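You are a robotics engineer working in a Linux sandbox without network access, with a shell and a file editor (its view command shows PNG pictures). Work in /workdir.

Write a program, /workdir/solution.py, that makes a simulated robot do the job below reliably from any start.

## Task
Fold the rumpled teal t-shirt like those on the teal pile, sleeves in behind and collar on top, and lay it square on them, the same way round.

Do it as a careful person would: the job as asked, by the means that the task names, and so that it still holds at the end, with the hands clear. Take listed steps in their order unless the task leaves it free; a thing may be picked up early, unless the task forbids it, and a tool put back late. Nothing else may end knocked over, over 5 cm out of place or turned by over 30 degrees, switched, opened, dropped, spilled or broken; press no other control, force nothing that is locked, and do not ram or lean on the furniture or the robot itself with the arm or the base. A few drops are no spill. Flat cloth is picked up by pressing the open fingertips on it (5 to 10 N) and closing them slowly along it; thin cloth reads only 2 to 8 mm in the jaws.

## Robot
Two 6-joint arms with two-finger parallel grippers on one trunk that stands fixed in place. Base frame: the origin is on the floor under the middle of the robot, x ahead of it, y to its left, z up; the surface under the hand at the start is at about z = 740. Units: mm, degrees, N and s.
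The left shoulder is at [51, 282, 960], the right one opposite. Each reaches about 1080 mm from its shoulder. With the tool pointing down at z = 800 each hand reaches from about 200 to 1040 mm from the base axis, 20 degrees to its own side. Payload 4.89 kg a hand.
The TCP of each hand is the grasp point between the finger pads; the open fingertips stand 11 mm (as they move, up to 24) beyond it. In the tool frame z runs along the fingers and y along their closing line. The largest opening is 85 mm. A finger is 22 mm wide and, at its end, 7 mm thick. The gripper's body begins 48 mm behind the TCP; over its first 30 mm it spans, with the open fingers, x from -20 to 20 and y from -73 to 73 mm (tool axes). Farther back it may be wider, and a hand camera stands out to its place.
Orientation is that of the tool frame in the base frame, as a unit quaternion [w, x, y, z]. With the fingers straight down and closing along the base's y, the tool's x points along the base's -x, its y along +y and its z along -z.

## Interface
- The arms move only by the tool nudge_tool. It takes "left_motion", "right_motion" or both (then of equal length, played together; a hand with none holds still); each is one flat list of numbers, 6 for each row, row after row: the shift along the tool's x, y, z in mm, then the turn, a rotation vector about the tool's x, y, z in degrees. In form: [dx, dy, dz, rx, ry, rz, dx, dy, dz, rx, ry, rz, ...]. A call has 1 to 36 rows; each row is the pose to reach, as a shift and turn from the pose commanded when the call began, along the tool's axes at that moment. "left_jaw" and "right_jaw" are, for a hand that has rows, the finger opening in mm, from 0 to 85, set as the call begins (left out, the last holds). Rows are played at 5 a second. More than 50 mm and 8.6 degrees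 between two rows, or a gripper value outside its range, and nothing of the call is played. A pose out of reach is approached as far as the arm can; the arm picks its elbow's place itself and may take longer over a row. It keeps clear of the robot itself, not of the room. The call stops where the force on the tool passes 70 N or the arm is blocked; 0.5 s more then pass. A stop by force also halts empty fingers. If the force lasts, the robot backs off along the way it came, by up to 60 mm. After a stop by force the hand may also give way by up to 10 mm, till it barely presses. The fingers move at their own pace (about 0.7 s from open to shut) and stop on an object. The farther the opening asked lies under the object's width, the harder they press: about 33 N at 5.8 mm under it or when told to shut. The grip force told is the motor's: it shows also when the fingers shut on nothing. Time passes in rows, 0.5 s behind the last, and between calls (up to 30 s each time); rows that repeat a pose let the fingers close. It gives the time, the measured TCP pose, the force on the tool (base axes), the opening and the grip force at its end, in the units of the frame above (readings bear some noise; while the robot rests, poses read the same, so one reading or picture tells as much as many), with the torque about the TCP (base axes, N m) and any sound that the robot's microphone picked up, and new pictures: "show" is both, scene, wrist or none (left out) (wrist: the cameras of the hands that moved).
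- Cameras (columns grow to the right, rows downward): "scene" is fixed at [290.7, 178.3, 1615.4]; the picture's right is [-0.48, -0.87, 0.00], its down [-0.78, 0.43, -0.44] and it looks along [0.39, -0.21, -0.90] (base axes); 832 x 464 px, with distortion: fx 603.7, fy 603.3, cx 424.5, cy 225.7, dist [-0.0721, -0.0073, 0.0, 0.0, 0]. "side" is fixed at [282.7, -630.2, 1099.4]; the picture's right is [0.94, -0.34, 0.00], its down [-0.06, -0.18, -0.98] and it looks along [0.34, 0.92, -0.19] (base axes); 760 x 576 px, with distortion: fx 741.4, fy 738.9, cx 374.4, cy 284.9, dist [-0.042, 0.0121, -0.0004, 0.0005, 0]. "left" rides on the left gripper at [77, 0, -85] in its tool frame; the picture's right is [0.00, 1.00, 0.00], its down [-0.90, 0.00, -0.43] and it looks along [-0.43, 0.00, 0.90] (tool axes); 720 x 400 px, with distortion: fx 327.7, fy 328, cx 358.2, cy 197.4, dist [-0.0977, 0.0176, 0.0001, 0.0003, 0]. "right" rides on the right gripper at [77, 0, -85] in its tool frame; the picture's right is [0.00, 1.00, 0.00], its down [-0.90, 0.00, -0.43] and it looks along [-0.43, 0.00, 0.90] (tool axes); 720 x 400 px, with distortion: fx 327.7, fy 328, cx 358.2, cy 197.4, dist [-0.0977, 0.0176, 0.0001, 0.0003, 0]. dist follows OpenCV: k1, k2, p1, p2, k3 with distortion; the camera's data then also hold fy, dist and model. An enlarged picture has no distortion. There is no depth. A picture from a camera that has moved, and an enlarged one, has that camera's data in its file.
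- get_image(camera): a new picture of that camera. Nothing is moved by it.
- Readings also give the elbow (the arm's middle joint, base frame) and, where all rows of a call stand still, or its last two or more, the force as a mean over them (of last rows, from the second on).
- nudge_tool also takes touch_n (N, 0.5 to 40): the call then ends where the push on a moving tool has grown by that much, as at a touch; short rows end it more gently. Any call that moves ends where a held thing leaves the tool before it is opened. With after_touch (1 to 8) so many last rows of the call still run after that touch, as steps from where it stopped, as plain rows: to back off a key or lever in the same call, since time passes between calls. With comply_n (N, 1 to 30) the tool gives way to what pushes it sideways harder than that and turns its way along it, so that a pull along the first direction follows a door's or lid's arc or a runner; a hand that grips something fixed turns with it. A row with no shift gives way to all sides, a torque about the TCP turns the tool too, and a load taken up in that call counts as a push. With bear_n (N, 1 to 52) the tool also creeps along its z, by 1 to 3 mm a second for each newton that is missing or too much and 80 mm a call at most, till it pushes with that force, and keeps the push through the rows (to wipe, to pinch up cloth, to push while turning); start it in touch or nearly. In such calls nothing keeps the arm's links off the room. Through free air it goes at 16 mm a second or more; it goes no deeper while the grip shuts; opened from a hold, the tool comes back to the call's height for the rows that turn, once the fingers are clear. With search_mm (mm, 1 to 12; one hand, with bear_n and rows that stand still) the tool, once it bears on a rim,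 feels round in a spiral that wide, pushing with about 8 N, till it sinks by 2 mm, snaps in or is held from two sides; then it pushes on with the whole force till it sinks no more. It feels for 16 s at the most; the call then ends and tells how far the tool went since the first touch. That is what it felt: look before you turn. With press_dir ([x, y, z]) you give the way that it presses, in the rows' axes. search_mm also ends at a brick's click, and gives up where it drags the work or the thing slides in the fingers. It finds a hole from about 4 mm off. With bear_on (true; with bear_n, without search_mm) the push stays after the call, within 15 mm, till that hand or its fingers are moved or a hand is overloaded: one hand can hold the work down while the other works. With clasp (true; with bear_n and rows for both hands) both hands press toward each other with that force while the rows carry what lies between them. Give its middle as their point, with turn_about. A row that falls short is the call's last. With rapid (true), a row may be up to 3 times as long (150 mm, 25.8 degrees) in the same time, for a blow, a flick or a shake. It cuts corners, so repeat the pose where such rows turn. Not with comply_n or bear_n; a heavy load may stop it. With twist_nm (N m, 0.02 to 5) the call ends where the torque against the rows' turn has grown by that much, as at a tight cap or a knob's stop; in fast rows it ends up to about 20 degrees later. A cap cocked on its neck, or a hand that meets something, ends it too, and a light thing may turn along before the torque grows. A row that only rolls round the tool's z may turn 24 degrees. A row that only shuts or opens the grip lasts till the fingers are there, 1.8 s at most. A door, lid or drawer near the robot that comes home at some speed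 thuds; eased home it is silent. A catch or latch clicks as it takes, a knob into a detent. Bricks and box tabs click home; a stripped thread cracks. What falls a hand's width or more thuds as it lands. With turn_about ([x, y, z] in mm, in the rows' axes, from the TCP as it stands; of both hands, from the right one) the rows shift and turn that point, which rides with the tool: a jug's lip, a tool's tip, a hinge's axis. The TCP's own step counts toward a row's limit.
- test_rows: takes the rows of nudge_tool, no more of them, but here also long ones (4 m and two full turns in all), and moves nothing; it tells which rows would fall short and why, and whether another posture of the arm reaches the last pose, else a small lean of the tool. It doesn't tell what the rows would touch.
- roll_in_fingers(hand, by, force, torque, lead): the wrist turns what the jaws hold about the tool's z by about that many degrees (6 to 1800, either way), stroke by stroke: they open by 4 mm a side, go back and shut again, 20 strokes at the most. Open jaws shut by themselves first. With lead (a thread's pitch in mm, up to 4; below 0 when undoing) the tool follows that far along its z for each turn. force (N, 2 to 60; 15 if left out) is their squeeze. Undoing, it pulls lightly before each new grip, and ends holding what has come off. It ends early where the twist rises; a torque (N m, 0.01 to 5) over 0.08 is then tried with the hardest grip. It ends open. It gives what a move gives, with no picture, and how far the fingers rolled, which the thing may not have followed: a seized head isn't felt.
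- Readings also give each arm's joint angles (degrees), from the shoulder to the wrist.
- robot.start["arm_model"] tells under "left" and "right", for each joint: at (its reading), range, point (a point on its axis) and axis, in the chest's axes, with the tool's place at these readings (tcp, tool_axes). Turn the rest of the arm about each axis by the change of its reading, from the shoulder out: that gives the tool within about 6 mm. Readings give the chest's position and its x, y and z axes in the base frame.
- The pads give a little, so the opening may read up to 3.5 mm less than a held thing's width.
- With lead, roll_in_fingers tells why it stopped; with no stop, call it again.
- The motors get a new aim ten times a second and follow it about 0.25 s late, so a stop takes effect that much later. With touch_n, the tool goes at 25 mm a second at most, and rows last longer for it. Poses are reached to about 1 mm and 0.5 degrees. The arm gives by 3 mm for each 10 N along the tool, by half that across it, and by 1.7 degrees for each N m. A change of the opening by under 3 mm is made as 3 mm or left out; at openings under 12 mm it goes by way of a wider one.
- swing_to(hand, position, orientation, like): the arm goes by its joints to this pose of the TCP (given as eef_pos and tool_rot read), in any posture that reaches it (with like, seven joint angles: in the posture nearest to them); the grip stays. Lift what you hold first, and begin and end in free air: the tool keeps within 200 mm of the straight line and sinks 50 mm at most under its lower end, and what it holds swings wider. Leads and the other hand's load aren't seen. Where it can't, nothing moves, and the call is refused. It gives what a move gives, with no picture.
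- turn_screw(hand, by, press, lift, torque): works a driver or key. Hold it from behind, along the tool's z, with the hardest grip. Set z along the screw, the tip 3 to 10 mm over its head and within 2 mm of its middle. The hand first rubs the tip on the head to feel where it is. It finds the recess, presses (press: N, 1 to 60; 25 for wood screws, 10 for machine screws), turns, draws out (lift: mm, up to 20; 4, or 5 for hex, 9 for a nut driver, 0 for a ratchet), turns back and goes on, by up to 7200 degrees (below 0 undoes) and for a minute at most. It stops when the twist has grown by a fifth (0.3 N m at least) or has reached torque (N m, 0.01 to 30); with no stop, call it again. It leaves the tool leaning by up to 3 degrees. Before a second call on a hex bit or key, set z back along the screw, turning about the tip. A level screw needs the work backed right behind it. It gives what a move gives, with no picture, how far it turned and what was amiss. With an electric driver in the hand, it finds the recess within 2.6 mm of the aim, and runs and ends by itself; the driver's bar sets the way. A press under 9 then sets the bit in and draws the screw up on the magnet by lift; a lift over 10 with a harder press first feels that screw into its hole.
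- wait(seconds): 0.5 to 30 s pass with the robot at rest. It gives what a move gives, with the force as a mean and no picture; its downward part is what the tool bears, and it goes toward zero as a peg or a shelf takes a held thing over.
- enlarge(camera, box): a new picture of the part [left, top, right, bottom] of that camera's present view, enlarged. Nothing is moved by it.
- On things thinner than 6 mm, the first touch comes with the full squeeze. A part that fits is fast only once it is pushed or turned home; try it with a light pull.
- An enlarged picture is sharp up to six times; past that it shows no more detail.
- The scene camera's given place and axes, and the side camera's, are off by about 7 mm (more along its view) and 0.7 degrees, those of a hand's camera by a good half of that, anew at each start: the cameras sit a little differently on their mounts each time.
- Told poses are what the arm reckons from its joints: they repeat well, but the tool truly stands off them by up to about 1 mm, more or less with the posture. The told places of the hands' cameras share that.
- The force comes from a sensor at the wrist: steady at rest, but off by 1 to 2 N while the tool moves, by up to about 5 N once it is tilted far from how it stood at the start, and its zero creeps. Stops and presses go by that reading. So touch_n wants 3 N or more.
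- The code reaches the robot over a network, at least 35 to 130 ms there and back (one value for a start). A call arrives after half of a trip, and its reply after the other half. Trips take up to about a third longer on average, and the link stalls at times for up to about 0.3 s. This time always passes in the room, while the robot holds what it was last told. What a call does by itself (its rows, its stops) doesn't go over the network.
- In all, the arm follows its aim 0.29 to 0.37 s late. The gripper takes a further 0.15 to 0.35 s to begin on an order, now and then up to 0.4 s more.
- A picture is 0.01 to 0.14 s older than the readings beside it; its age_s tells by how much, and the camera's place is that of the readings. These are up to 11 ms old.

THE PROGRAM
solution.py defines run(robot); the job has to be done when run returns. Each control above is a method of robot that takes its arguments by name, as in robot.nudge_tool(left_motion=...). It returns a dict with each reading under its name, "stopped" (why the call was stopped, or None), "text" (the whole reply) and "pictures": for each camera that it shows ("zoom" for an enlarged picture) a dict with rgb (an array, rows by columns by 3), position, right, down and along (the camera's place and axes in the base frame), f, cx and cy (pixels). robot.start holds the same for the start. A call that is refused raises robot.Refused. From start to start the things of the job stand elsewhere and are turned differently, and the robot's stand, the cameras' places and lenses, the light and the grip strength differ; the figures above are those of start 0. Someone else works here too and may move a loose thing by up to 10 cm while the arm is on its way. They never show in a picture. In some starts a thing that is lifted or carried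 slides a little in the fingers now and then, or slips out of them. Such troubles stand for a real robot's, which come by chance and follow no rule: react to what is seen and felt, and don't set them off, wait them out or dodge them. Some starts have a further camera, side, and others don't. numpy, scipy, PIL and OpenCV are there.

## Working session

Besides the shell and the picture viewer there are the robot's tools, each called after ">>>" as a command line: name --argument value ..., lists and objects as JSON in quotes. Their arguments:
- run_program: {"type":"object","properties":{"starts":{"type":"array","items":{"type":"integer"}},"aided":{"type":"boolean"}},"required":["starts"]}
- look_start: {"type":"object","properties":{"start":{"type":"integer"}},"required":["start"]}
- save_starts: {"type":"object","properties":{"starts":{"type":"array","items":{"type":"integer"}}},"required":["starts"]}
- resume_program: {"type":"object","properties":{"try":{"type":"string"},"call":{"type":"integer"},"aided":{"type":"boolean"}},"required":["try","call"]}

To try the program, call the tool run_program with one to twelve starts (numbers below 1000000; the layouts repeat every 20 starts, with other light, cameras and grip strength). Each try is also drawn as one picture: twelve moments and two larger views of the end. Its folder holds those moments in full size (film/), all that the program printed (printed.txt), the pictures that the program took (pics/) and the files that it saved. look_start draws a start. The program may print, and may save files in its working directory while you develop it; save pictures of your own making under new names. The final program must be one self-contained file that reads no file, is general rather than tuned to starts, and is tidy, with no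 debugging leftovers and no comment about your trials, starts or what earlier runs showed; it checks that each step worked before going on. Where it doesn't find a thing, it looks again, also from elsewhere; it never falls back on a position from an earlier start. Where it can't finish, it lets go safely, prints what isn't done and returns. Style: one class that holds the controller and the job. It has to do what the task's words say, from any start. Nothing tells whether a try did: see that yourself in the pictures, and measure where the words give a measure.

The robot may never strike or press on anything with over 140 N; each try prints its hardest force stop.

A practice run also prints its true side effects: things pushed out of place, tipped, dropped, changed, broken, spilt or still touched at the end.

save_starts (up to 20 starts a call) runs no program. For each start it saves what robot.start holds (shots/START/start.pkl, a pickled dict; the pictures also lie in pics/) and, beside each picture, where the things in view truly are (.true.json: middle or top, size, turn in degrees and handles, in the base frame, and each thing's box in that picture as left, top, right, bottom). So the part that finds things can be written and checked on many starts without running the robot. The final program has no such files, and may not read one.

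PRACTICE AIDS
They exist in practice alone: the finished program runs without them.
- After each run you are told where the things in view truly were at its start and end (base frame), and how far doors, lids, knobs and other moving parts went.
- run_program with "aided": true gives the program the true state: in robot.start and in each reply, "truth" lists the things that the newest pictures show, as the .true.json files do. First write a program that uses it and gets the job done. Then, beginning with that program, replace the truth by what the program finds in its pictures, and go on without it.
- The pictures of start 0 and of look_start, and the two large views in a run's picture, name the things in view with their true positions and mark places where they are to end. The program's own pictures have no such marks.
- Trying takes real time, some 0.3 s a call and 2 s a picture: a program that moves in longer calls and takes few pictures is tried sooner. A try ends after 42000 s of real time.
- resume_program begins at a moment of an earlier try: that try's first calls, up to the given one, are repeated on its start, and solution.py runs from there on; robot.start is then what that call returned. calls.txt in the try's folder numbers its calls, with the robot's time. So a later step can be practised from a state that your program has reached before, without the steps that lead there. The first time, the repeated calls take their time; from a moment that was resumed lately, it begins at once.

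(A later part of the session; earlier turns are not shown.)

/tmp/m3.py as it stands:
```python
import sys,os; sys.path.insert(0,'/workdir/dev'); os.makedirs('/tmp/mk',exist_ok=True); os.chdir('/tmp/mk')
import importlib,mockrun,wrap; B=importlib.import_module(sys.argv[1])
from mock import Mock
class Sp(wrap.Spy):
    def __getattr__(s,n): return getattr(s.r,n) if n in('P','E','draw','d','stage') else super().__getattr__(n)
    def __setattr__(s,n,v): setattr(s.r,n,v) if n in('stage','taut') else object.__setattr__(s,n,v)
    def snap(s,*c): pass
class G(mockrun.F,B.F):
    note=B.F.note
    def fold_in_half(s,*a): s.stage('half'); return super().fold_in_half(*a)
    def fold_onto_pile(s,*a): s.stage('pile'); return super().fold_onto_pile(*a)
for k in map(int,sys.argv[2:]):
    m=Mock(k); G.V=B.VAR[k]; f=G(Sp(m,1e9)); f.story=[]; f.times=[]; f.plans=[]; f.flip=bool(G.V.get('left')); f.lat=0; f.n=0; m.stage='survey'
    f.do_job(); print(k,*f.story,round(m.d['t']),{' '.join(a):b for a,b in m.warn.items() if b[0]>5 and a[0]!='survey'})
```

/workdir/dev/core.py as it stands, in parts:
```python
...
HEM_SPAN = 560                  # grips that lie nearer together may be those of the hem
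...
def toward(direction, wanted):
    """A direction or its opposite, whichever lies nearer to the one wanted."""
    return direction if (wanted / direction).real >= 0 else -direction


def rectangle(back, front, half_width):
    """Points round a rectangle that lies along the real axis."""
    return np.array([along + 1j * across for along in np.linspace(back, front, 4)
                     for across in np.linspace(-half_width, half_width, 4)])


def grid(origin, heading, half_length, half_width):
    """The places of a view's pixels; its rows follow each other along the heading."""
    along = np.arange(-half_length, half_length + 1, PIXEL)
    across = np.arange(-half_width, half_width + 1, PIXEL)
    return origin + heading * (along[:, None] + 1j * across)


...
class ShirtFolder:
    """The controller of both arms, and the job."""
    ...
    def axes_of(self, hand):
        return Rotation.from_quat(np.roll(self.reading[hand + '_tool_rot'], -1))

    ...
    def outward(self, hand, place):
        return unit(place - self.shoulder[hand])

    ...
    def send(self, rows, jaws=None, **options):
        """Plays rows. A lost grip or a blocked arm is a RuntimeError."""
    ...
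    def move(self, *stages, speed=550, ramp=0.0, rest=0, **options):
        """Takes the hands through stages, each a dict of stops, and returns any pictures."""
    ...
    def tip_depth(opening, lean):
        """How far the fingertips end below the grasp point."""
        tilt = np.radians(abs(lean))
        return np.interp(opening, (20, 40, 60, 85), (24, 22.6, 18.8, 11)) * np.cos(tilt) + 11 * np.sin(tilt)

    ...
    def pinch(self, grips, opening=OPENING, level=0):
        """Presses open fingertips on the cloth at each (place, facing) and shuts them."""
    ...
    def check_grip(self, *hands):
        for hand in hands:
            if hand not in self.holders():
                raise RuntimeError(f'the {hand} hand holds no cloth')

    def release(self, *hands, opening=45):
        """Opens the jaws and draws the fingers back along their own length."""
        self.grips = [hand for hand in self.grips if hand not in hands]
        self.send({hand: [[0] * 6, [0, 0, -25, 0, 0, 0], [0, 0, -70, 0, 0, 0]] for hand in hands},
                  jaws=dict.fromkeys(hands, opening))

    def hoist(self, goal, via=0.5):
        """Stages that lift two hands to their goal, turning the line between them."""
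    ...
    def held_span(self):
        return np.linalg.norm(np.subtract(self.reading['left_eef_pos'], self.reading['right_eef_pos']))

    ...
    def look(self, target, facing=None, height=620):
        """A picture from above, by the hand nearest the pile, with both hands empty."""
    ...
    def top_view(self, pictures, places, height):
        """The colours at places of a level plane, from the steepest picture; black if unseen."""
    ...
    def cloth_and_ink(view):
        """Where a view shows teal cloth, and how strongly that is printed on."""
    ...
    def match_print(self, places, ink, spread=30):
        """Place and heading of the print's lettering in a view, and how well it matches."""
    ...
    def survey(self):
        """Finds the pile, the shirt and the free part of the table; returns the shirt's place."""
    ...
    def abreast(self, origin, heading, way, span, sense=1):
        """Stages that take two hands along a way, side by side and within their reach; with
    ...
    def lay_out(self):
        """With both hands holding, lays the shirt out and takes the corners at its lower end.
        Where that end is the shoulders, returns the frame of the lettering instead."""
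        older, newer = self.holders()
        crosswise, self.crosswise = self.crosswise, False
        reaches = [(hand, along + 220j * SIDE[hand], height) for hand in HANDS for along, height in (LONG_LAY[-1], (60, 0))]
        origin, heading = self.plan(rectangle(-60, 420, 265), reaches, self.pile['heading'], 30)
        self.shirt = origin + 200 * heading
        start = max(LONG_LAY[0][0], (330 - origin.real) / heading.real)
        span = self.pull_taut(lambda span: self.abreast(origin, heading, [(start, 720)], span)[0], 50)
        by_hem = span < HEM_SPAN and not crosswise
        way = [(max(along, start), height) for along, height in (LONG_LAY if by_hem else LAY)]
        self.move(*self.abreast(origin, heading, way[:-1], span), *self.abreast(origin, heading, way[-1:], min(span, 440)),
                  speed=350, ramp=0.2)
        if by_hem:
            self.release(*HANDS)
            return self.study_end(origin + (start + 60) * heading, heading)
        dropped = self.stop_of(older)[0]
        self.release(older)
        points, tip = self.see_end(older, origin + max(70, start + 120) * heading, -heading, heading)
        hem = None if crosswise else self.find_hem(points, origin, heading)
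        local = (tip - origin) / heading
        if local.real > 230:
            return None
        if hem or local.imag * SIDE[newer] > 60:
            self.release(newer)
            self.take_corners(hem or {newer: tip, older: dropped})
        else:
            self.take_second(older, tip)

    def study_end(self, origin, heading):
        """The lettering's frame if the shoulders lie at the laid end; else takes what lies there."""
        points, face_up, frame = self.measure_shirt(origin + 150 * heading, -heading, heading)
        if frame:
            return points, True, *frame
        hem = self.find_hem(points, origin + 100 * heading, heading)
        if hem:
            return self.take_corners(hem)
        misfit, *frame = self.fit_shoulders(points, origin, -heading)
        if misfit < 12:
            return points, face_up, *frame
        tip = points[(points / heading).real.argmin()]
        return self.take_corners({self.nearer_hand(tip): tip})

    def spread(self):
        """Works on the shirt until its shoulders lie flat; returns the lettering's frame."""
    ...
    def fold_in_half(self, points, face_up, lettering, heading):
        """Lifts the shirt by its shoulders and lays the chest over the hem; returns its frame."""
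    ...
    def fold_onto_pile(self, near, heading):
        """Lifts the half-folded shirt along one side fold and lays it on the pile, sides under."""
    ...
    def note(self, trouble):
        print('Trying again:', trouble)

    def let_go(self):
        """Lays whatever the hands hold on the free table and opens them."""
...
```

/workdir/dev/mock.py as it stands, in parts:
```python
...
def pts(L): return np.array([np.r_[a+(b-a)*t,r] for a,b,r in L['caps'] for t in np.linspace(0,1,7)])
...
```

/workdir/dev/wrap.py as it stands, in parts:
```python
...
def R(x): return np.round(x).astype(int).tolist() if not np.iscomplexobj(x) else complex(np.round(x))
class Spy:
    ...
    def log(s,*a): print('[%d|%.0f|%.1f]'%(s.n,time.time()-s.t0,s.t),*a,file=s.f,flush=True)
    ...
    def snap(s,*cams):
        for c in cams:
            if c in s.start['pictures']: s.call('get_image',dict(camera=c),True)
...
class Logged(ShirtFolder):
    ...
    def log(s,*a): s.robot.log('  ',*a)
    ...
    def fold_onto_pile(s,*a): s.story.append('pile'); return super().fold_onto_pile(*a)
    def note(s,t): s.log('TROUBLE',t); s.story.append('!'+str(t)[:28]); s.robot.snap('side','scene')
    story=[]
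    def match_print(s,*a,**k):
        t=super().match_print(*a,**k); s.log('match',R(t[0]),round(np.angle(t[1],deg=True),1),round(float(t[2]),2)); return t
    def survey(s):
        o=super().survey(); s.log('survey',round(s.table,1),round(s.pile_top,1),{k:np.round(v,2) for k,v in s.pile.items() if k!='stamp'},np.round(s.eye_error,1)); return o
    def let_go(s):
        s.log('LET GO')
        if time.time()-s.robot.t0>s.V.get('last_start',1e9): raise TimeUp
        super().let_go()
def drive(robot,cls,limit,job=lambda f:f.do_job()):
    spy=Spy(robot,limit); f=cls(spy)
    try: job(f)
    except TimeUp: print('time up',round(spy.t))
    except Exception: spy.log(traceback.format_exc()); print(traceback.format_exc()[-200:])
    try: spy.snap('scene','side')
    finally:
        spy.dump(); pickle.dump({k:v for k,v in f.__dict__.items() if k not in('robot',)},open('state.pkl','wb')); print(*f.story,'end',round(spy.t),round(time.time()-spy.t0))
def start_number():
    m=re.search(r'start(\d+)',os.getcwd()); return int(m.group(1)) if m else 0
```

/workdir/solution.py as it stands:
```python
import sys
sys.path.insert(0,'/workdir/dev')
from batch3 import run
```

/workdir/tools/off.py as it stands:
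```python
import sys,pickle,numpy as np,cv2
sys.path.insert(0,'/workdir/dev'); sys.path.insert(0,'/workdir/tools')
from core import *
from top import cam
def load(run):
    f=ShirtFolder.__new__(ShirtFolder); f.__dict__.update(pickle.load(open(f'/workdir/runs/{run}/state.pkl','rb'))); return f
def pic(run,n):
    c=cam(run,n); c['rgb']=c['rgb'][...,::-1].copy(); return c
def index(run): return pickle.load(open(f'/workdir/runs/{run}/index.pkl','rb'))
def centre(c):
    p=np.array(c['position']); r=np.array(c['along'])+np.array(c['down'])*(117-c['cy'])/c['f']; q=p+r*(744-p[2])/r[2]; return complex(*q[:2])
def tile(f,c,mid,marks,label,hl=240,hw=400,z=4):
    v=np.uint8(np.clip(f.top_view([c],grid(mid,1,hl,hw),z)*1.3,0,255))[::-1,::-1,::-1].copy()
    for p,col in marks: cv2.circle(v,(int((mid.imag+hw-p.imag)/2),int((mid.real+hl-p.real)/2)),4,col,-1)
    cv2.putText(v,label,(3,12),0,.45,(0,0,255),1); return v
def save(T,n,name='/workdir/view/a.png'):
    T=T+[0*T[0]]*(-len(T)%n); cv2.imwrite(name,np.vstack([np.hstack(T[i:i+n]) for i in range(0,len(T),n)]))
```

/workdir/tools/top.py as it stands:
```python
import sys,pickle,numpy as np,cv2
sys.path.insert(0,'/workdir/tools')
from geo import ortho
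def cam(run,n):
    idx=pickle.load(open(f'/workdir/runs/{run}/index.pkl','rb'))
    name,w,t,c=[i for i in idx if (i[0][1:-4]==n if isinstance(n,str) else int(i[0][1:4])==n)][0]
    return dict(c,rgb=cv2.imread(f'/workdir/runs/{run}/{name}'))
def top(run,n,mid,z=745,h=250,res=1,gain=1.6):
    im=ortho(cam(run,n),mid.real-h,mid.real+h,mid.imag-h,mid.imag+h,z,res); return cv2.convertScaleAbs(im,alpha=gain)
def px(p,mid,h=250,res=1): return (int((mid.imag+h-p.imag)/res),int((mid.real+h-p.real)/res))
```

```bash
cd /workdir; python3 - <<'E'
s=open('dev/core.py').read()
s=s.replace("""*self.abreast(origin, heading, way[-1:], min(span, 440)),
                  speed=350, ramp=0.2)
""","""*self.last_stage(origin, heading, way[-1:], span),
                  speed=350, ramp=0.2)
""")
s=s.replace("""    def study_end(self, origin, heading):""","""    def last_stage(self, origin, heading, way, span):
        return self.abreast(origin, heading, way, min(span, 440))

    def study_end(self, origin, heading):""")
open('dev/core.py','w').write(s)
w=open('dev/wrap.py').read()
w=w.replace("""    def note(s,t): s.log('TROUBLE',t); s.story.append('!'+str(t)[:28]); s.robot.snap('side','scene')""",
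"""    def note(s,t):
        s.log('TROUBLE',t); x='!'+str(t)[:28]
        if s.story.count(x)<2: s.story.append(x)
        s.robot.snap('side','scene')
    def find_hem(s,*a):
        o=ShirtFolder.find_hem(*a); s.log('hem',o and {h:R(p) for h,p in o.items()}); s.hem_seen=bool(o)
        if o: s.story.append('hem')
        return o
    hem_seen=False
    def shoulder_grip(s,pts,side):
        if side<0: s.log('top edge',[round(pts.real[abs(pts.imag-a)<3].max(initial=-999)) for a in range(-320,321,40)])
        o=super().shoulder_grip(pts,side); s.log('grip',R(o)); return o""")
w=w.replace("print(*f.story,'end'","print(*f.story[:40],'end'")
open('dev/wrap.py','w').write(w)
E
cat > dev/batch4.py <<'E'
from wrap import *
VAR={0:dict(split=1,over=1),2:dict(over=1),4:dict(wide=1),5:dict(wide=1,split=1),7:dict(long=1,over=1),8:dict(left=1,lean=34,split=1),10:dict(wide=1),17:dict(split=1),
     14:dict(drag='y'),13:dict(drag='press',wide=1),6:dict(drag='x',over=1),3:dict(drag='y'),1:dict(drag='x')}
class F(Logged):
    min_lean=0
    def first_hand(s,t): return s.eye if s.V.get('left') else super().first_hand(t)
    def last_stage(s,origin,heading,way,span):
        if s.V.get('wide') and HEM_SPAN<span: return s.abreast(origin+60j*heading,heading,way,min(span-15,640))
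        return super().last_stage(origin,heading,way,span)
    def pull_taut(s,stage_at,step):
        if s.V.get('over') and s.hem_seen and step==50:
            g=stage_at(s.held_span()-25)
            s.move(*s.hoist({h:(v[0]+480*v[2],600,*v[2:]) for h,v in g.items()},via=0.9),speed=500,ramp=0.2)
        s.hem_seen=False
        return super().pull_taut(stage_at,step)
    def check_half(s,p,f,c):
        s.log('half fold',round(f),'collar',round(c),'length',round(c-f),round(s.pile['length'])); s.story.append('L%d'%(c-f))
        s.log('half top edge',[round(p.real[abs(p.imag-a)<3].max(initial=-999)) for a in range(-200,201,40)])
        if abs(c-f-s.pile['length'])>60: raise RuntimeError('half length')
    def pinch_stop(s,hand,place,facing,opening,level):
        if s.min_lean: l=s.min_lean*toward(facing,s.outward(hand,place)); return place,level+s.tip_depth(opening,l),facing,l
        return super().pinch_stop(hand,place,facing,opening,level)
    def shoulder_pinch(s,g,up):
        s.up=up; s.story.append('up' if up else 'down')
        if not up: s.min_lean=s.V.get('lean',0)
        try: s.pinch(g)
        finally: s.min_lean=0
    def half_lean(s,lean,up): return lean if up else -lean*1.7
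    def side_way(s,half):
        w=super().side_way(half)
        return w[:3]+((half+24,280,35,45),(half+5,250,35,45))+w[5:] if s.V.get('long') else w
    def offset(s,short=0):
        h=s.pile['heading']; away=-1j*s.work_side*h
        places=grid(s.pile['lettering']-short*away,h,200,200)
        ink=s.cloth_and_ink(s.top_view(s.look(s.pile['middle']-short*away,h),places,s.pile_top+12))[1]
        p,t,sc=s.match_print(places,ink); o=(p-s.pile['lettering'])/h; s.log('OFFSET',R(o),round(np.angle(t/h,deg=True),1)); s.story.append('off%s'%R(o)); return -(o*h/away).real,sc
    def draw_over(s,d):
        m,sc=s.offset(d); s.robot.snap('side','scene')
        if sc>.6 and abs(m-d)<45: d=m
        mode=s.V.get('drag','y'); hand,h=s.eye,s.pile['heading']; away=-1j*s.work_side*h
        if mode=='y': return super().draw_over(d)
        place=s.pile['middle']+away*(s.pile['width']/2-d-25)
        if mode=='x':
            s.pinch({hand:(place,away)},opening=50,level=s.pile_top+5); s.check_grip(hand); z=s.pile_top+36
            s.move({hand:(place,z,away,0)},{hand:(place+away*d,z,away,25*away)},speed=120); s.release(hand,opening=45)
        else:
            l=20*away; z=s.pile_top+8+s.tip_depth(85,l)
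            s.move({hand:(place,z+80,away,l)},jaws={hand:85}); s.move({hand:(place,z,away,l)},speed=200)
            inv=s.axes_of(hand).inv(); n=int(d/16)+1
            s.send({hand:[[0]*6]*3+[np.r_[inv.apply([(away*x).real,(away*x).imag,0]),0,0,0] for x in np.linspace(0,d,n+1)[1:]]},bear_n=5)
            s.robot.snap('side','scene'); s.release(hand,opening=85)
    def close_views(s):
        h=s.pile['heading']
        try:
            for along in (110,-110): s.look(s.pile['middle']+along*h,h,380)
        except RuntimeError as t: s.log(t)
    def do_job(s):
        s.shirt=s.survey()
        for _ in range(4):
            try: s.fold_onto_pile(*s.fold_in_half(*s.spread())); s.offset(); s.close_views(); return
            except RuntimeError as t: s.note(t); s.let_go()
def run(robot):
    F.V=dict(VAR.get(start_number()%20,VAR[0]),last_start=8000)
    drive(robot,F,12000)
E
sed -i 's/batch3/batch4/' solution.py; timeout 550 python3 /tmp/m3.py batch4 0 2 4 5 7 8 10 17 14 13 6 1 2>&1 | cut -c1-500 | head -40
```

```text
0 heap tail T795 T702 hem T496 half up T386 pile off(-2+0j) 157 {'pile arms close': (11, 122, -36, 474, -159, -36, 474)}
2 heap tail T795 T702 hem T496 half up T387 pile off(-2+0j) 152 {'lay1 right clutter': (10, 176, -107, 236, 176, -784, 236)}
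4 heap tail T795 T695 hem T501 half up T387 pile off(-2+0j) 147 {}
5 heap tail T795 T695 hem T501 half up T387 pile off(-2+0j) 153 {'pile arms close': (8, 121, -36, 474, -158, -36, 474)}
7 heap tail T795 T701 hem T499 half up T387 pile off(-2+0j) 154 {'pile arms close': (16, 122, -57, 487, -158, -57, 487)}
8 heap tail T795 T702 hem T504 half down T387 pile off(-2+0j) 152 {'pile arms close': (8, 121, -35, 474, -159, -35, 474)}
10 heap tail T795 T695 hem T501 half up T387 pile off(-2+0j) 150 {}
17 heap tail T795 T702 hem T504 half up T386 pile off(-2+0j) 154 {'lay1 right clutter': (10, 181, -111, 235, 181, -784, 235)}
14 heap tail T795 T702 hem T504 half up T387 pile off(-2-3j) off(-2+0j) 164 {}
13 heap tail T795 T695 hem T504 half up T387 pile off(-2-3j) off(-2+0j) 157 {}
6 heap tail T795 T702 hem T499 half up T386 pile off(-2-3j) off(-2+0j) 167 {'lay1 right clutter': (14, 183, -115, 235, 183, -788, 235)}
1 heap tail T795 T702 hem T501 half up T387 pile off(78-476j) off(-2+0j) 167 {'pile right clutter': (55, 115, -337, 30, 188, -610, 31), 'pile arms close': (27, 123, -408, 542, -158, -408, 542)}
```

>>> run_program --starts '[80,82,84,85,87,88,90,97,94,93,86,81]' --aided true

```text
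start 80: the program ran to its end; ended at 184 s after 124 calls; force stops 0; side effects: none; picture: runs/010_start80/film.png
truly, at the start (base frame, mm): teal t-shirt middle [675.0, -2.0, 779.0], its own corners (two of the hem, then the upper outer ends) [[587.0, 97.0, 742.0], [644.0, 37.0, 742.0], [631.0, -55.0, 741.0], [664.0, 143.0, 741.0]], the middle of its top edge [776.0, -69.0, 742.0], 14% lying open; folded teal t-shirt middle [650.0, 386.0, 769.0], turned -89.0 degrees; folded teal t-shirt middle [656.0, 378.0, 749.0], turned -91.0 degrees; yellow cloth middle [528.0, -504.0, 762.0], its own corners [[473.0, -500.0, 741.0], [504.0, -613.0, 741.0], [477.0, -513.0, 794.0], [563.0, -360.0, 741.0]], 26% lying open; orange remover bottle middle [730.0, -470.0, 790.0], turned -90.0 degrees
truly, at the end (base frame, mm): teal t-shirt middle [576.0, 399.0, 796.0], its own corners (two of the hem, then the upper outer ends) [[561.0, 331.0, 791.0], [524.0, 461.0, 798.0], [675.0, 450.0, 790.0], [644.0, 339.0, 788.0]], the middle of its top edge [772.0, 381.0, 781.0], 28% lying open; folded teal t-shirt middle [650.0, 386.0, 769.0], turned -89.0 degrees; folded teal t-shirt middle [656.0, 378.0, 749.0], turned -91.0 degrees; yellow cloth middle [528.0, -504.0, 762.0], its own corners [[473.0, -500.0, 741.0], [504.0, -613.0, 741.0], [477.0, -513.0, 794.0], [563.0, -360.0, 741.0]], 26% lying open
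heap tail T770 T714 hem T449 half up T336 pile L384 off(16-4j) end 184 7145

start 82: the program ran to its end; ended at 304 s after 190 calls; force stops 0; side effects: none; picture: runs/010_start82/film.png
truly, at the start (base frame, mm): teal t-shirt middle [393.0, -30.0, 779.0], its own corners (two of the hem, then the upper outer ends) [[285.0, 47.0, 742.0], [354.0, 2.0, 742.0], [362.0, -92.0, 741.0], [350.0, 109.0, 741.0]], the middle of its top edge [506.0, -72.0, 742.0], 14% lying open; folded teal t-shirt middle [450.0, 386.0, 769.0], turned -89.0 degrees; folded teal t-shirt middle [456.0, 378.0, 749.0], turned -91.0 degrees; orange remover bottle middle [530.0, -470.0, 790.0], turned -90.0 degrees; green tape roll middle [462.0, -505.0, 749.0], turned -90.0 degrees
truly, at the end (base frame, mm): teal t-shirt middle [420.0, 383.0, 793.0], its own corners (two of the hem, then the upper outer ends) [[540.0, 343.0, 781.0], [551.0, 291.0, 795.0], [431.0, 418.0, 800.0], [449.0, 316.0, 780.0]], the middle of its top edge [578.0, 386.0, 788.0], 26% lying open; folded teal t-shirt middle [450.0, 386.0, 769.0], turned -89.0 degrees; folded teal t-shirt middle [456.0, 378.0, 749.0], turned -91.0 degrees; red dust blower middle [450.0, -595.0, 800.0], turned -90.0 degrees; yellow cloth middle [328.0, -504.0, 762.0], its own corners [[273.0, -500.0, 741.0], [304.0, -613.0, 741.0], [277.0, -513.0, 794.0], [363.0, -359.0, 741.0]], 26% lying open; orange remover bottle middle [530.0, -470.0, 790.0], turned -90.0 degrees; blue spray bottle middle [530.0, -600.0, 799.0], turned -90.0 degrees; green tape roll middle [462.0, -505.0, 749.0], turned -90.0 degrees
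heap tail T731 tail T742 tail T750 T589 T726 T644 hem T462 half up T417 pile L349 off(2+2j) end 304 11359

start 84: the program ran to its end; ended at 174 s after 109 calls; force stops 0; side effects: none; picture: runs/010_start84/film.png
truly, at the start (base frame, mm): teal t-shirt middle [526.0, 4.0, 779.0], its own corners (two of the hem, then the upper outer ends) [[439.0, 105.0, 742.0], [495.0, 44.0, 742.0], [480.0, -48.0, 741.0], [518.0, 149.0, 741.0]], the middle of its top edge [626.0, -65.0, 742.0], 14% lying open; folded teal t-shirt middle [550.0, 386.0, 769.0], turned -89.0 degrees; folded teal t-shirt middle [556.0, 378.0, 749.0], turned -91.0 degrees; orange remover bottle middle [630.0, -470.0, 790.0], turned -90.0 degrees; green tape roll middle [562.0, -505.0, 749.0], turned -90.0 degrees
truly, at the end (base frame, mm): teal t-shirt middle [500.0, 384.0, 795.0], its own corners (two of the hem, then the upper outer ends) [[609.0, 409.0, 781.0], [612.0, 369.0, 781.0], [515.0, 331.0, 803.0], [484.0, 357.0, 789.0]], the middle of its top edge [664.0, 393.0, 783.0], 29% lying open; folded teal t-shirt middle [550.0, 386.0, 769.0], turned -89.0 degrees; folded teal t-shirt middle [556.0, 378.0, 749.0], turned -91.0 degrees; yellow cloth middle [428.0, -504.0, 762.0], its own corners [[373.0, -500.0, 741.0], [404.0, -613.0, 741.0], [377.0, -513.0, 794.0], [461.0, -359.0, 741.0]], 26% lying open; red dust blower middle [550.0, -595.0, 800.0], turned -90.0 degrees; green tape roll middle [562.0, -505.0, 749.0], turned -90.0 degrees
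heap tail T779 T719 hem T449 half up T314 pile L384 off(16+4j) end 174 6425

start 85: the program ran to its end; ended at 368 s after 236 calls; force stops 0; side effects: shirt is still touched; picture: runs/010_start85/film.png
truly, at the start (base frame, mm): teal t-shirt middle [593.0, -7.0, 779.0], its own corners (two of the hem, then the upper outer ends) [[461.0, 0.0, 742.0], [543.0, -2.0, 742.0], [600.0, -76.0, 741.0], [482.0, 87.0, 741.0]], the middle of its top edge [712.0, 17.0, 742.0], 14% lying open; orange remover bottle middle [730.0, -470.0, 790.0], turned -90.0 degrees; green tape roll middle [662.0, -505.0, 749.0], turned -90.0 degrees; yellow cloth middle [528.0, -504.0, 762.0], its own corners [[473.0, -500.0, 741.0], [504.0, -613.0, 741.0], [477.0, -513.0, 794.0], [563.0, -360.0, 741.0]], 26% lying open; folded teal t-shirt middle [650.0, 386.0, 769.0], turned -89.0 degrees; red dust blower middle [650.0, -595.0, 800.0], turned -90.0 degrees; blue spray bottle middle [730.0, -600.0, 799.0], turned -90.0 degrees; folded teal t-shirt middle [656.0, 378.0, 749.0], turned -91.0 degrees
truly, at the end (base frame, mm): teal t-shirt middle [703.0, -87.0, 751.0], its own corners (two of the hem, then the upper outer ends) [[494.0, -175.0, 741.0], [792.0, 144.0, 742.0], [821.0, 104.0, 746.0], [582.0, -253.0, 754.0]], the middle of its top edge [535.0, 16.0, 742.0], 48% lying open; folded teal t-shirt middle [656.0, 378.0, 749.0], turned -91.0 degrees; folded teal t-shirt middle [650.0, 386.0, 769.0], turned -89.0 degrees; yellow cloth middle [517.0, -496.0, 759.0], its own corners [[471.0, -501.0, 741.0], [505.0, -613.0, 741.0], [475.0, -521.0, 788.0], [492.0, -352.0, 741.0]], 26% lying open; green tape roll middle [662.0, -505.0, 749.0], turned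 -90.0 degrees; orange remover bottle middle [730.0, -470.0, 790.0], turned -90.0 degrees
time up 368
heap tail T777 T724 hem T466 half up T279 pile L396 !the left hand fell short heap tail T755 T589 hem T597 T714 T684 hem T472 half up T397 end 368 12043

start 87: the program ran to its end; ended at 378 s after 243 calls; force stops 0; side effects: none; picture: runs/010_start87/film.png
truly, at the start (base frame, mm): teal t-shirt middle [582.0, -16.0, 779.0], its own corners (two of the hem, then the upper outer ends) [[453.0, 16.0, 742.0], [534.0, -1.0, 742.0], [575.0, -85.0, 741.0], [491.0, 97.0, 741.0]], the middle of its top edge [703.0, -14.0, 742.0], 14% lying open; orange remover bottle middle [730.0, -470.0, 790.0], turned -90.0 degrees; folded teal t-shirt middle [650.0, 386.0, 769.0], turned -89.0 degrees; green tape roll middle [662.0, -505.0, 749.0], turned -90.0 degrees; folded teal t-shirt middle [656.0, 378.0, 749.0], turned -91.0 degrees; yellow cloth middle [528.0, -504.0, 762.0], its own corners [[473.0, -500.0, 741.0], [504.0, -613.0, 741.0], [477.0, -513.0, 794.0], [563.0, -360.0, 741.0]], 26% lying open; red dust blower middle [650.0, -595.0, 800.0], turned -90.0 degrees; blue spray bottle middle [730.0, -600.0, 799.0], turned -90.0 degrees
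truly, at the end (base frame, mm): teal t-shirt middle [622.0, 389.0, 794.0], its own corners (two of the hem, then the upper outer ends) [[724.0, 374.0, 781.0], [760.0, 330.0, 782.0], [661.0, 428.0, 799.0], [669.0, 345.0, 785.0]], the middle of its top edge [790.0, 388.0, 782.0], 27% lying open; folded teal t-shirt middle [650.0, 386.0, 769.0], turned -89.0 degrees; folded teal t-shirt middle [656.0, 378.0, 749.0], turned -91.0 degrees; yellow cloth middle [529.0, -503.0, 761.0], its own corners [[473.0, -499.0, 741.0], [504.0, -613.0, 741.0], [477.0, -512.0, 792.0], [578.0, -364.0, 741.0]], 25% lying open
heap tail T698 T553 half down T366 pile !the print does not lie flat heap !the shirt lies out of reach heap !the shirt lies out of reach heap heap heap heap heap heap heap heap tail T793 T616 hem T469 half up T352 pile L373 off(20-4j) end 378 9771

start 88: the program ran to its end; ended at 183 s after 124 calls; force stops 0; side effects: none; picture: runs/010_start88/film.png
truly, at the start (base frame, mm): teal t-shirt middle [603.0, -21.0, 779.0], its own corners (two of the hem, then the upper outer ends) [[510.0, 73.0, 742.0], [570.0, 16.0, 742.0], [561.0, -77.0, 741.0], [585.0, 123.0, 741.0]], the middle of its top edge [708.0, -83.0, 742.0], 14% lying open; orange remover bottle middle [730.0, -470.0, 790.0], turned -90.0 degrees; yellow cloth middle [528.0, -504.0, 762.0], its own corners [[473.0, -500.0, 741.0], [504.0, -613.0, 741.0], [477.0, -513.0, 794.0], [563.0, -360.0, 741.0]], 26% lying open; green tape roll middle [662.0, -505.0, 749.0], turned -90.0 degrees; folded teal t-shirt middle [650.0, 386.0, 769.0], turned -89.0 degrees; folded teal t-shirt middle [656.0, 378.0, 749.0], turned -91.0 degrees; red dust blower middle [650.0, -595.0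, 800.0], turned -90.0 degrees; blue spray bottle middle [730.0, -600.0, 799.0], turned -90.0 degrees
truly, at the end (base frame, mm): teal t-shirt middle [661.0, 384.0, 796.0], its own corners (two of the hem, then the upper outer ends) [[745.0, 341.0, 781.0], [788.0, 318.0, 780.0], [726.0, 372.0, 796.0], [716.0, 347.0, 780.0]], the middle of its top edge [719.0, 379.0, 812.0], 25% lying open; folded teal t-shirt middle [650.0, 386.0, 769.0], turned -89.0 degrees; folded teal t-shirt middle [656.0, 378.0, 749.0], turned -91.0 degrees; yellow cloth middle [528.0, -504.0, 762.0], its own corners [[473.0, -500.0, 741.0], [504.0, -613.0, 741.0], [477.0, -513.0, 794.0], [561.0, -359.0, 741.0]], 26% lying open
heap tail T802 T736 hem T464 half down T419 pile L330 off(16+10j) end 183 6998

start 90: the program ran to its end; ended at 172 s after 109 calls; force stops 0; side effects: none; picture: runs/010_start90/film.png
truly, at the start (base frame, mm): teal t-shirt middle [718.0, -35.0, 779.0], its own corners (two of the hem, then the upper outer ends) [[596.0, 17.0, 742.0], [673.0, -13.0, 742.0], [700.0, -102.0, 741.0], [646.0, 91.0, 741.0]], the middle of its top edge [838.0, -52.0, 742.0], 14% lying open; folded teal t-shirt middle [800.0, 386.0, 769.0], turned -89.0 degrees; folded teal t-shirt middle [806.0, 378.0, 749.0], turned -91.0 degrees
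truly, at the end (base frame, mm): teal t-shirt middle [750.0, 392.0, 795.0], its own corners (two of the hem, then the upper outer ends) [[824.0, 371.0, 781.0], [877.0, 344.0, 783.0], [789.0, 433.0, 798.0], [801.0, 343.0, 788.0]], the middle of its top edge [923.0, 379.0, 781.0], 28% lying open; folded teal t-shirt middle [800.0, 385.0, 769.0], turned -89.0 degrees; folded teal t-shirt middle [806.0, 378.0, 749.0], turned -91.0 degrees
heap tail T776 T740 hem T468 half up T407 pile L366 off(12+6j) end 172 6047

start 97: the program ran to its end; ended at 177 s after 126 calls; force stops 0; side effects: none; picture: runs/010_start97/film.png
truly, at the start (base frame, mm): teal t-shirt middle [741.0, 40.0, 779.0], its own corners (two of the hem, then the upper outer ends) [[612.0, 67.0, 742.0], [693.0, 53.0, 742.0], [737.0, -30.0, 741.0], [646.0, 150.0, 741.0]], the middle of its top edge [862.0, 46.0, 742.0], 14% lying open; folded teal t-shirt middle [750.0, 436.0, 769.0], turned -89.0 degrees; yellow cloth middle [628.0, -454.0, 762.0], its own corners [[573.0, -450.0, 741.0], [604.0, -563.0, 741.0], [577.0, -464.0, 794.0], [663.0, -310.0, 741.0]], 26% lying open; orange remover bottle middle [830.0, -420.0, 790.0], turned -90.0 degrees; folded teal t-shirt middle [756.0, 428.0, 749.0], turned -91.0 degrees; green tape roll middle [762.0, -455.0, 749.0], turned -90.0 degrees; red dust blower middle [750.0, -545.0, 800.0], turned -90.0 degrees; blue spray bottle middle [830.0, -550.0, 799.0], turned -90.0 degrees
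truly, at the end (base frame, mm): teal t-shirt middle [653.0, 444.0, 790.0], its own corners (two of the hem, then the upper outer ends) [[502.0, 420.0, 752.0], [673.0, 514.0, 786.0], [737.0, 471.0, 796.0], [727.0, 369.0, 783.0]], the middle of its top edge [856.0, 428.0, 781.0], 31% lying open; folded teal t-shirt middle [750.0, 436.0, 769.0], turned -89.0 degrees; folded teal t-shirt middle [756.0, 428.0, 749.0], turned -91.0 degrees
heap tail T771 T705 hem T486 half up T384 pile L388 off(2-10j) end 177 6857

start 94: the program ran to its end; ended at 191 s after 124 calls; force stops 0; side effects: none; picture: runs/010_start94/film.png
truly, at the start (base frame, mm): teal t-shirt middle [712.0, 30.0, 779.0], its own corners (two of the hem, then the upper outer ends) [[599.0, 99.0, 742.0], [670.0, 58.0, 742.0], [684.0, -34.0, 741.0], [659.0, 165.0, 741.0]], the middle of its top edge [828.0, -5.0, 742.0], 14% lying open; folded teal t-shirt middle [800.0, 436.0, 769.0], turned -89.0 degrees; folded teal t-shirt middle [806.0, 428.0, 749.0], turned -91.0 degrees
truly, at the end (base frame, mm): teal t-shirt middle [732.0, 454.0, 784.0], its own corners (two of the hem, then the upper outer ends) [[820.0, 496.0, 781.0], [821.0, 421.0, 785.0], [761.0, 433.0, 782.0], [740.0, 480.0, 786.0]], the middle of its top edge [894.0, 462.0, 794.0], 30% lying open; folded teal t-shirt middle [797.0, 509.0, 769.0], turned -91.0 degrees; folded teal t-shirt middle [802.0, 499.0, 749.0], turned -93.0 degrees
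heap tail T755 T703 hem T473 half up T327 pile L374 off(2-101j) off(-0+20j) end 190 7250

start 93: the program ran to its end; ended at 197 s after 120 calls; force stops 0; side effects: none; picture: runs/010_start93/film.png
truly, at the start (base frame, mm): teal t-shirt middle [659.0, 101.0, 779.0], its own corners (two of the hem, then the upper outer ends) [[537.0, 151.0, 742.0], [614.0, 123.0, 742.0], [643.0, 34.0, 741.0], [586.0, 227.0, 741.0]], the middle of its top edge [780.0, 85.0, 742.0], 14% lying open; folded teal t-shirt middle [750.0, 486.0, 769.0], turned -89.0 degrees; folded teal t-shirt middle [756.0, 478.0, 749.0], turned -91.0 degrees; yellow cloth middle [628.0, -404.0, 762.0], its own corners [[573.0, -400.0, 741.0], [604.0, -513.0, 741.0], [577.0, -414.0, 794.0], [663.0, -260.0, 741.0]], 26% lying open
truly, at the end (base frame, mm): teal t-shirt middle [695.0, 375.0, 782.0], its own corners (two of the hem, then the upper outer ends) [[753.0, 335.0, 775.0], [825.0, 345.0, 778.0], [724.0, 378.0, 799.0], [737.0, 326.0, 753.0]], the middle of its top edge [872.0, 387.0, 781.0], 28% lying open; folded teal t-shirt middle [750.0, 486.0, 769.0], turned -89.0 degrees; folded teal t-shirt middle [756.0, 478.0, 749.0], turned -91.0 degrees
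heap tail T774 T719 hem T449 half up T360 pile L372 off(4-115j) off(8-104j) end 197 7199

start 86: the program ran to its end; ended at 349 s after 218 calls; force stops 0; side effects: none; picture: runs/010_start86/film.png
truly, at the start (base frame, mm): teal t-shirt middle [604.0, 124.0, 779.0], its own corners (two of the hem, then the upper outer ends) [[478.0, 164.0, 742.0], [557.0, 142.0, 742.0], [593.0, 56.0, 741.0], [521.0, 243.0, 741.0]], the middle of its top edge [725.0, 118.0, 742.0], 14% lying open; folded teal t-shirt middle [700.0, 536.0, 769.0], turned -89.0 degrees; folded teal t-shirt middle [706.0, 528.0, 749.0], turned -91.0 degrees; yellow cloth middle [578.0, -354.0, 762.0], its own corners [[523.0, -350.0, 741.0], [554.0, -463.0, 741.0], [527.0, -364.0, 794.0], [613.0, -210.0, 741.0]], 26% lying open; orange remover bottle middle [780.0, -320.0, 790.0], turned -90.0 degrees
truly, at the end (base frame, mm): teal t-shirt middle [697.0, 504.0, 785.0], its own corners (two of the hem, then the upper outer ends) [[736.0, 439.0, 789.0], [838.0, 384.0, 755.0], [679.0, 357.0, 741.0], [747.0, 460.0, 780.0]], the middle of its top edge [754.0, 506.0, 806.0], 28% lying open; folded teal t-shirt middle [699.0, 554.0, 769.0], turned -89.0 degrees; folded teal t-shirt middle [705.0, 546.0, 749.0], turned -92.0 degrees; yellow cloth middle [579.0, -346.0, 758.0], its own corners [[531.0, -338.0, 741.0], [551.0, -459.0, 741.0], [529.0, -354.0, 785.0], [599.0, -201.0, 741.0]], 27% lying open
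heap tail T711 tail T765 T524 hem T569 hem T560 T768 T698 hem T481 half down T376 pile L344 off(28-134j) off(36+12j) end 349 11394

start 81: the program ran to its end; ended at 918 s after 690 calls; force stops 0; side effects: none; picture: runs/010_start81/film.png
truly, at the start (base frame, mm): teal t-shirt middle [564.0, 389.0, 779.0], its own corners (two of the hem, then the upper outer ends) [[443.0, 443.0, 742.0], [519.0, 412.0, 742.0], [546.0, 322.0, 741.0], [494.0, 517.0, 741.0]], the middle of its top edge [684.0, 370.0, 742.0], 14% lying open; yellow cloth middle [478.0, -154.0, 762.0], its own corners [[423.0, -150.0, 741.0], [454.0, -263.0, 741.0], [427.0, -163.0, 794.0], [513.0, -9.0, 741.0]], 26% lying open; orange remover bottle middle [680.0, -120.0, 790.0], turned -90.0 degrees; green tape roll middle [612.0, -155.0, 749.0], turned -90.0 degrees; folded teal t-shirt middle [600.0, 736.0, 769.0], turned -89.0 degrees; red dust blower middle [600.0, -245.0, 800.0], turned -90.0 degrees; folded teal t-shirt middle [606.0, 728.0, 749.0], turned -91.0 degrees
truly, at the end (base frame, mm): teal t-shirt middle [571.0, 664.0, 779.0], its own corners (two of the hem, then the upper outer ends) [[637.0, 628.0, 742.0], [693.0, 579.0, 747.0], [606.0, 621.0, 741.0], [585.0, 686.0, 781.0]], the middle of its top edge [717.0, 671.0, 781.0], 27% lying open; folded teal t-shirt middle [602.0, 809.0, 769.0], turned -91.0 degrees; folded teal t-shirt middle [608.0, 799.0, 749.0], turned -93.0 degrees; red dust blower middle [600.0, -245.0, 800.0], turned -90.0 degrees
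heap !the right hand fell short heap !the right hand fell short heap heap heap heap heap heap heap heap heap heap heap heap !the shirt did not open out heap heap heap heap heap heap heap heap heap heap heap heap heap heap !the shirt did not open out heap heap heap heap heap heap heap heap end 917 10865
```

```bash
cd /workdir; cat tools/sheet.py; cat > tools/ends.py <<'E'
"""ends.py batch : top views of the final pile"""
import sys,glob
sys.path.insert(0,'/workdir/tools')
from off import *
T=[]
for d in sorted(glob.glob(f'/workdir/runs/{sys.argv[1]}_*')):
    run=d.split('/')[-1]; f=load(run)
    L=[i for i in index(run) if i[0].endswith('left.jpg') and i[1] in ('look',)]
    if len(L)<3: continue
    P=[pic(run,i[0][1:-4]) for i in L[-3:]]
    places=grid(f.pile['middle'],f.pile['heading'],260,220)
    v=f.top_view(P[:1],places,f.pile_top+8)
    v=np.uint8(np.clip(v*1.5,0,255))[::-1,::-1,::-1].copy(); v=cv2.resize(v,None,fx=1.7,fy=1.7,interpolation=cv2.INTER_CUBIC)
    k=.85; cv2.rectangle(v,(int((220-143)*k),int((260-186)*k)),(int((220+143)*k),int((260+186)*k)),(0,0,255),1)
    cv2.putText(v,run,(3,14),0,.5,(0,0,255),1); T.append(v)
save(T,5)
E
python3 tools/ends.py 010
```

```text
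import sys, cv2, numpy as np
def sheet(files, out, cols=3, w=640, labels=None):
    ims=[]
    for i,f in enumerate(files):
        im=cv2.imread(f) if isinstance(f,str) else f
        if im is None: im=np.zeros((100,180,3),np.uint8)
        im=cv2.resize(im,(w,int(im.shape[0]*w/im.shape[1])),interpolation=cv2.INTER_AREA)
        lab=labels[i] if labels else (f if isinstance(f,str) else str(i))
        cv2.putText(im,lab[-50:],(4,14),0,0.45,(0,255,255),1)
        ims.append(im)
    h=max(i.shape[0] for i in ims)
    rows=(len(ims)+cols-1)//cols
    S=np.zeros((rows*h,cols*w,3),np.uint8)
    for k,im in enumerate(ims):
        S[(k//cols)*h:(k//cols)*h+im.shape[0],(k%cols)*w:(k%cols+1)*w]=im
    cv2.imwrite(out,S)
if __name__=='__main__':
    sheet(sys.argv[4:],sys.argv[1],int(sys.argv[2]),int(sys.argv[3]))
```

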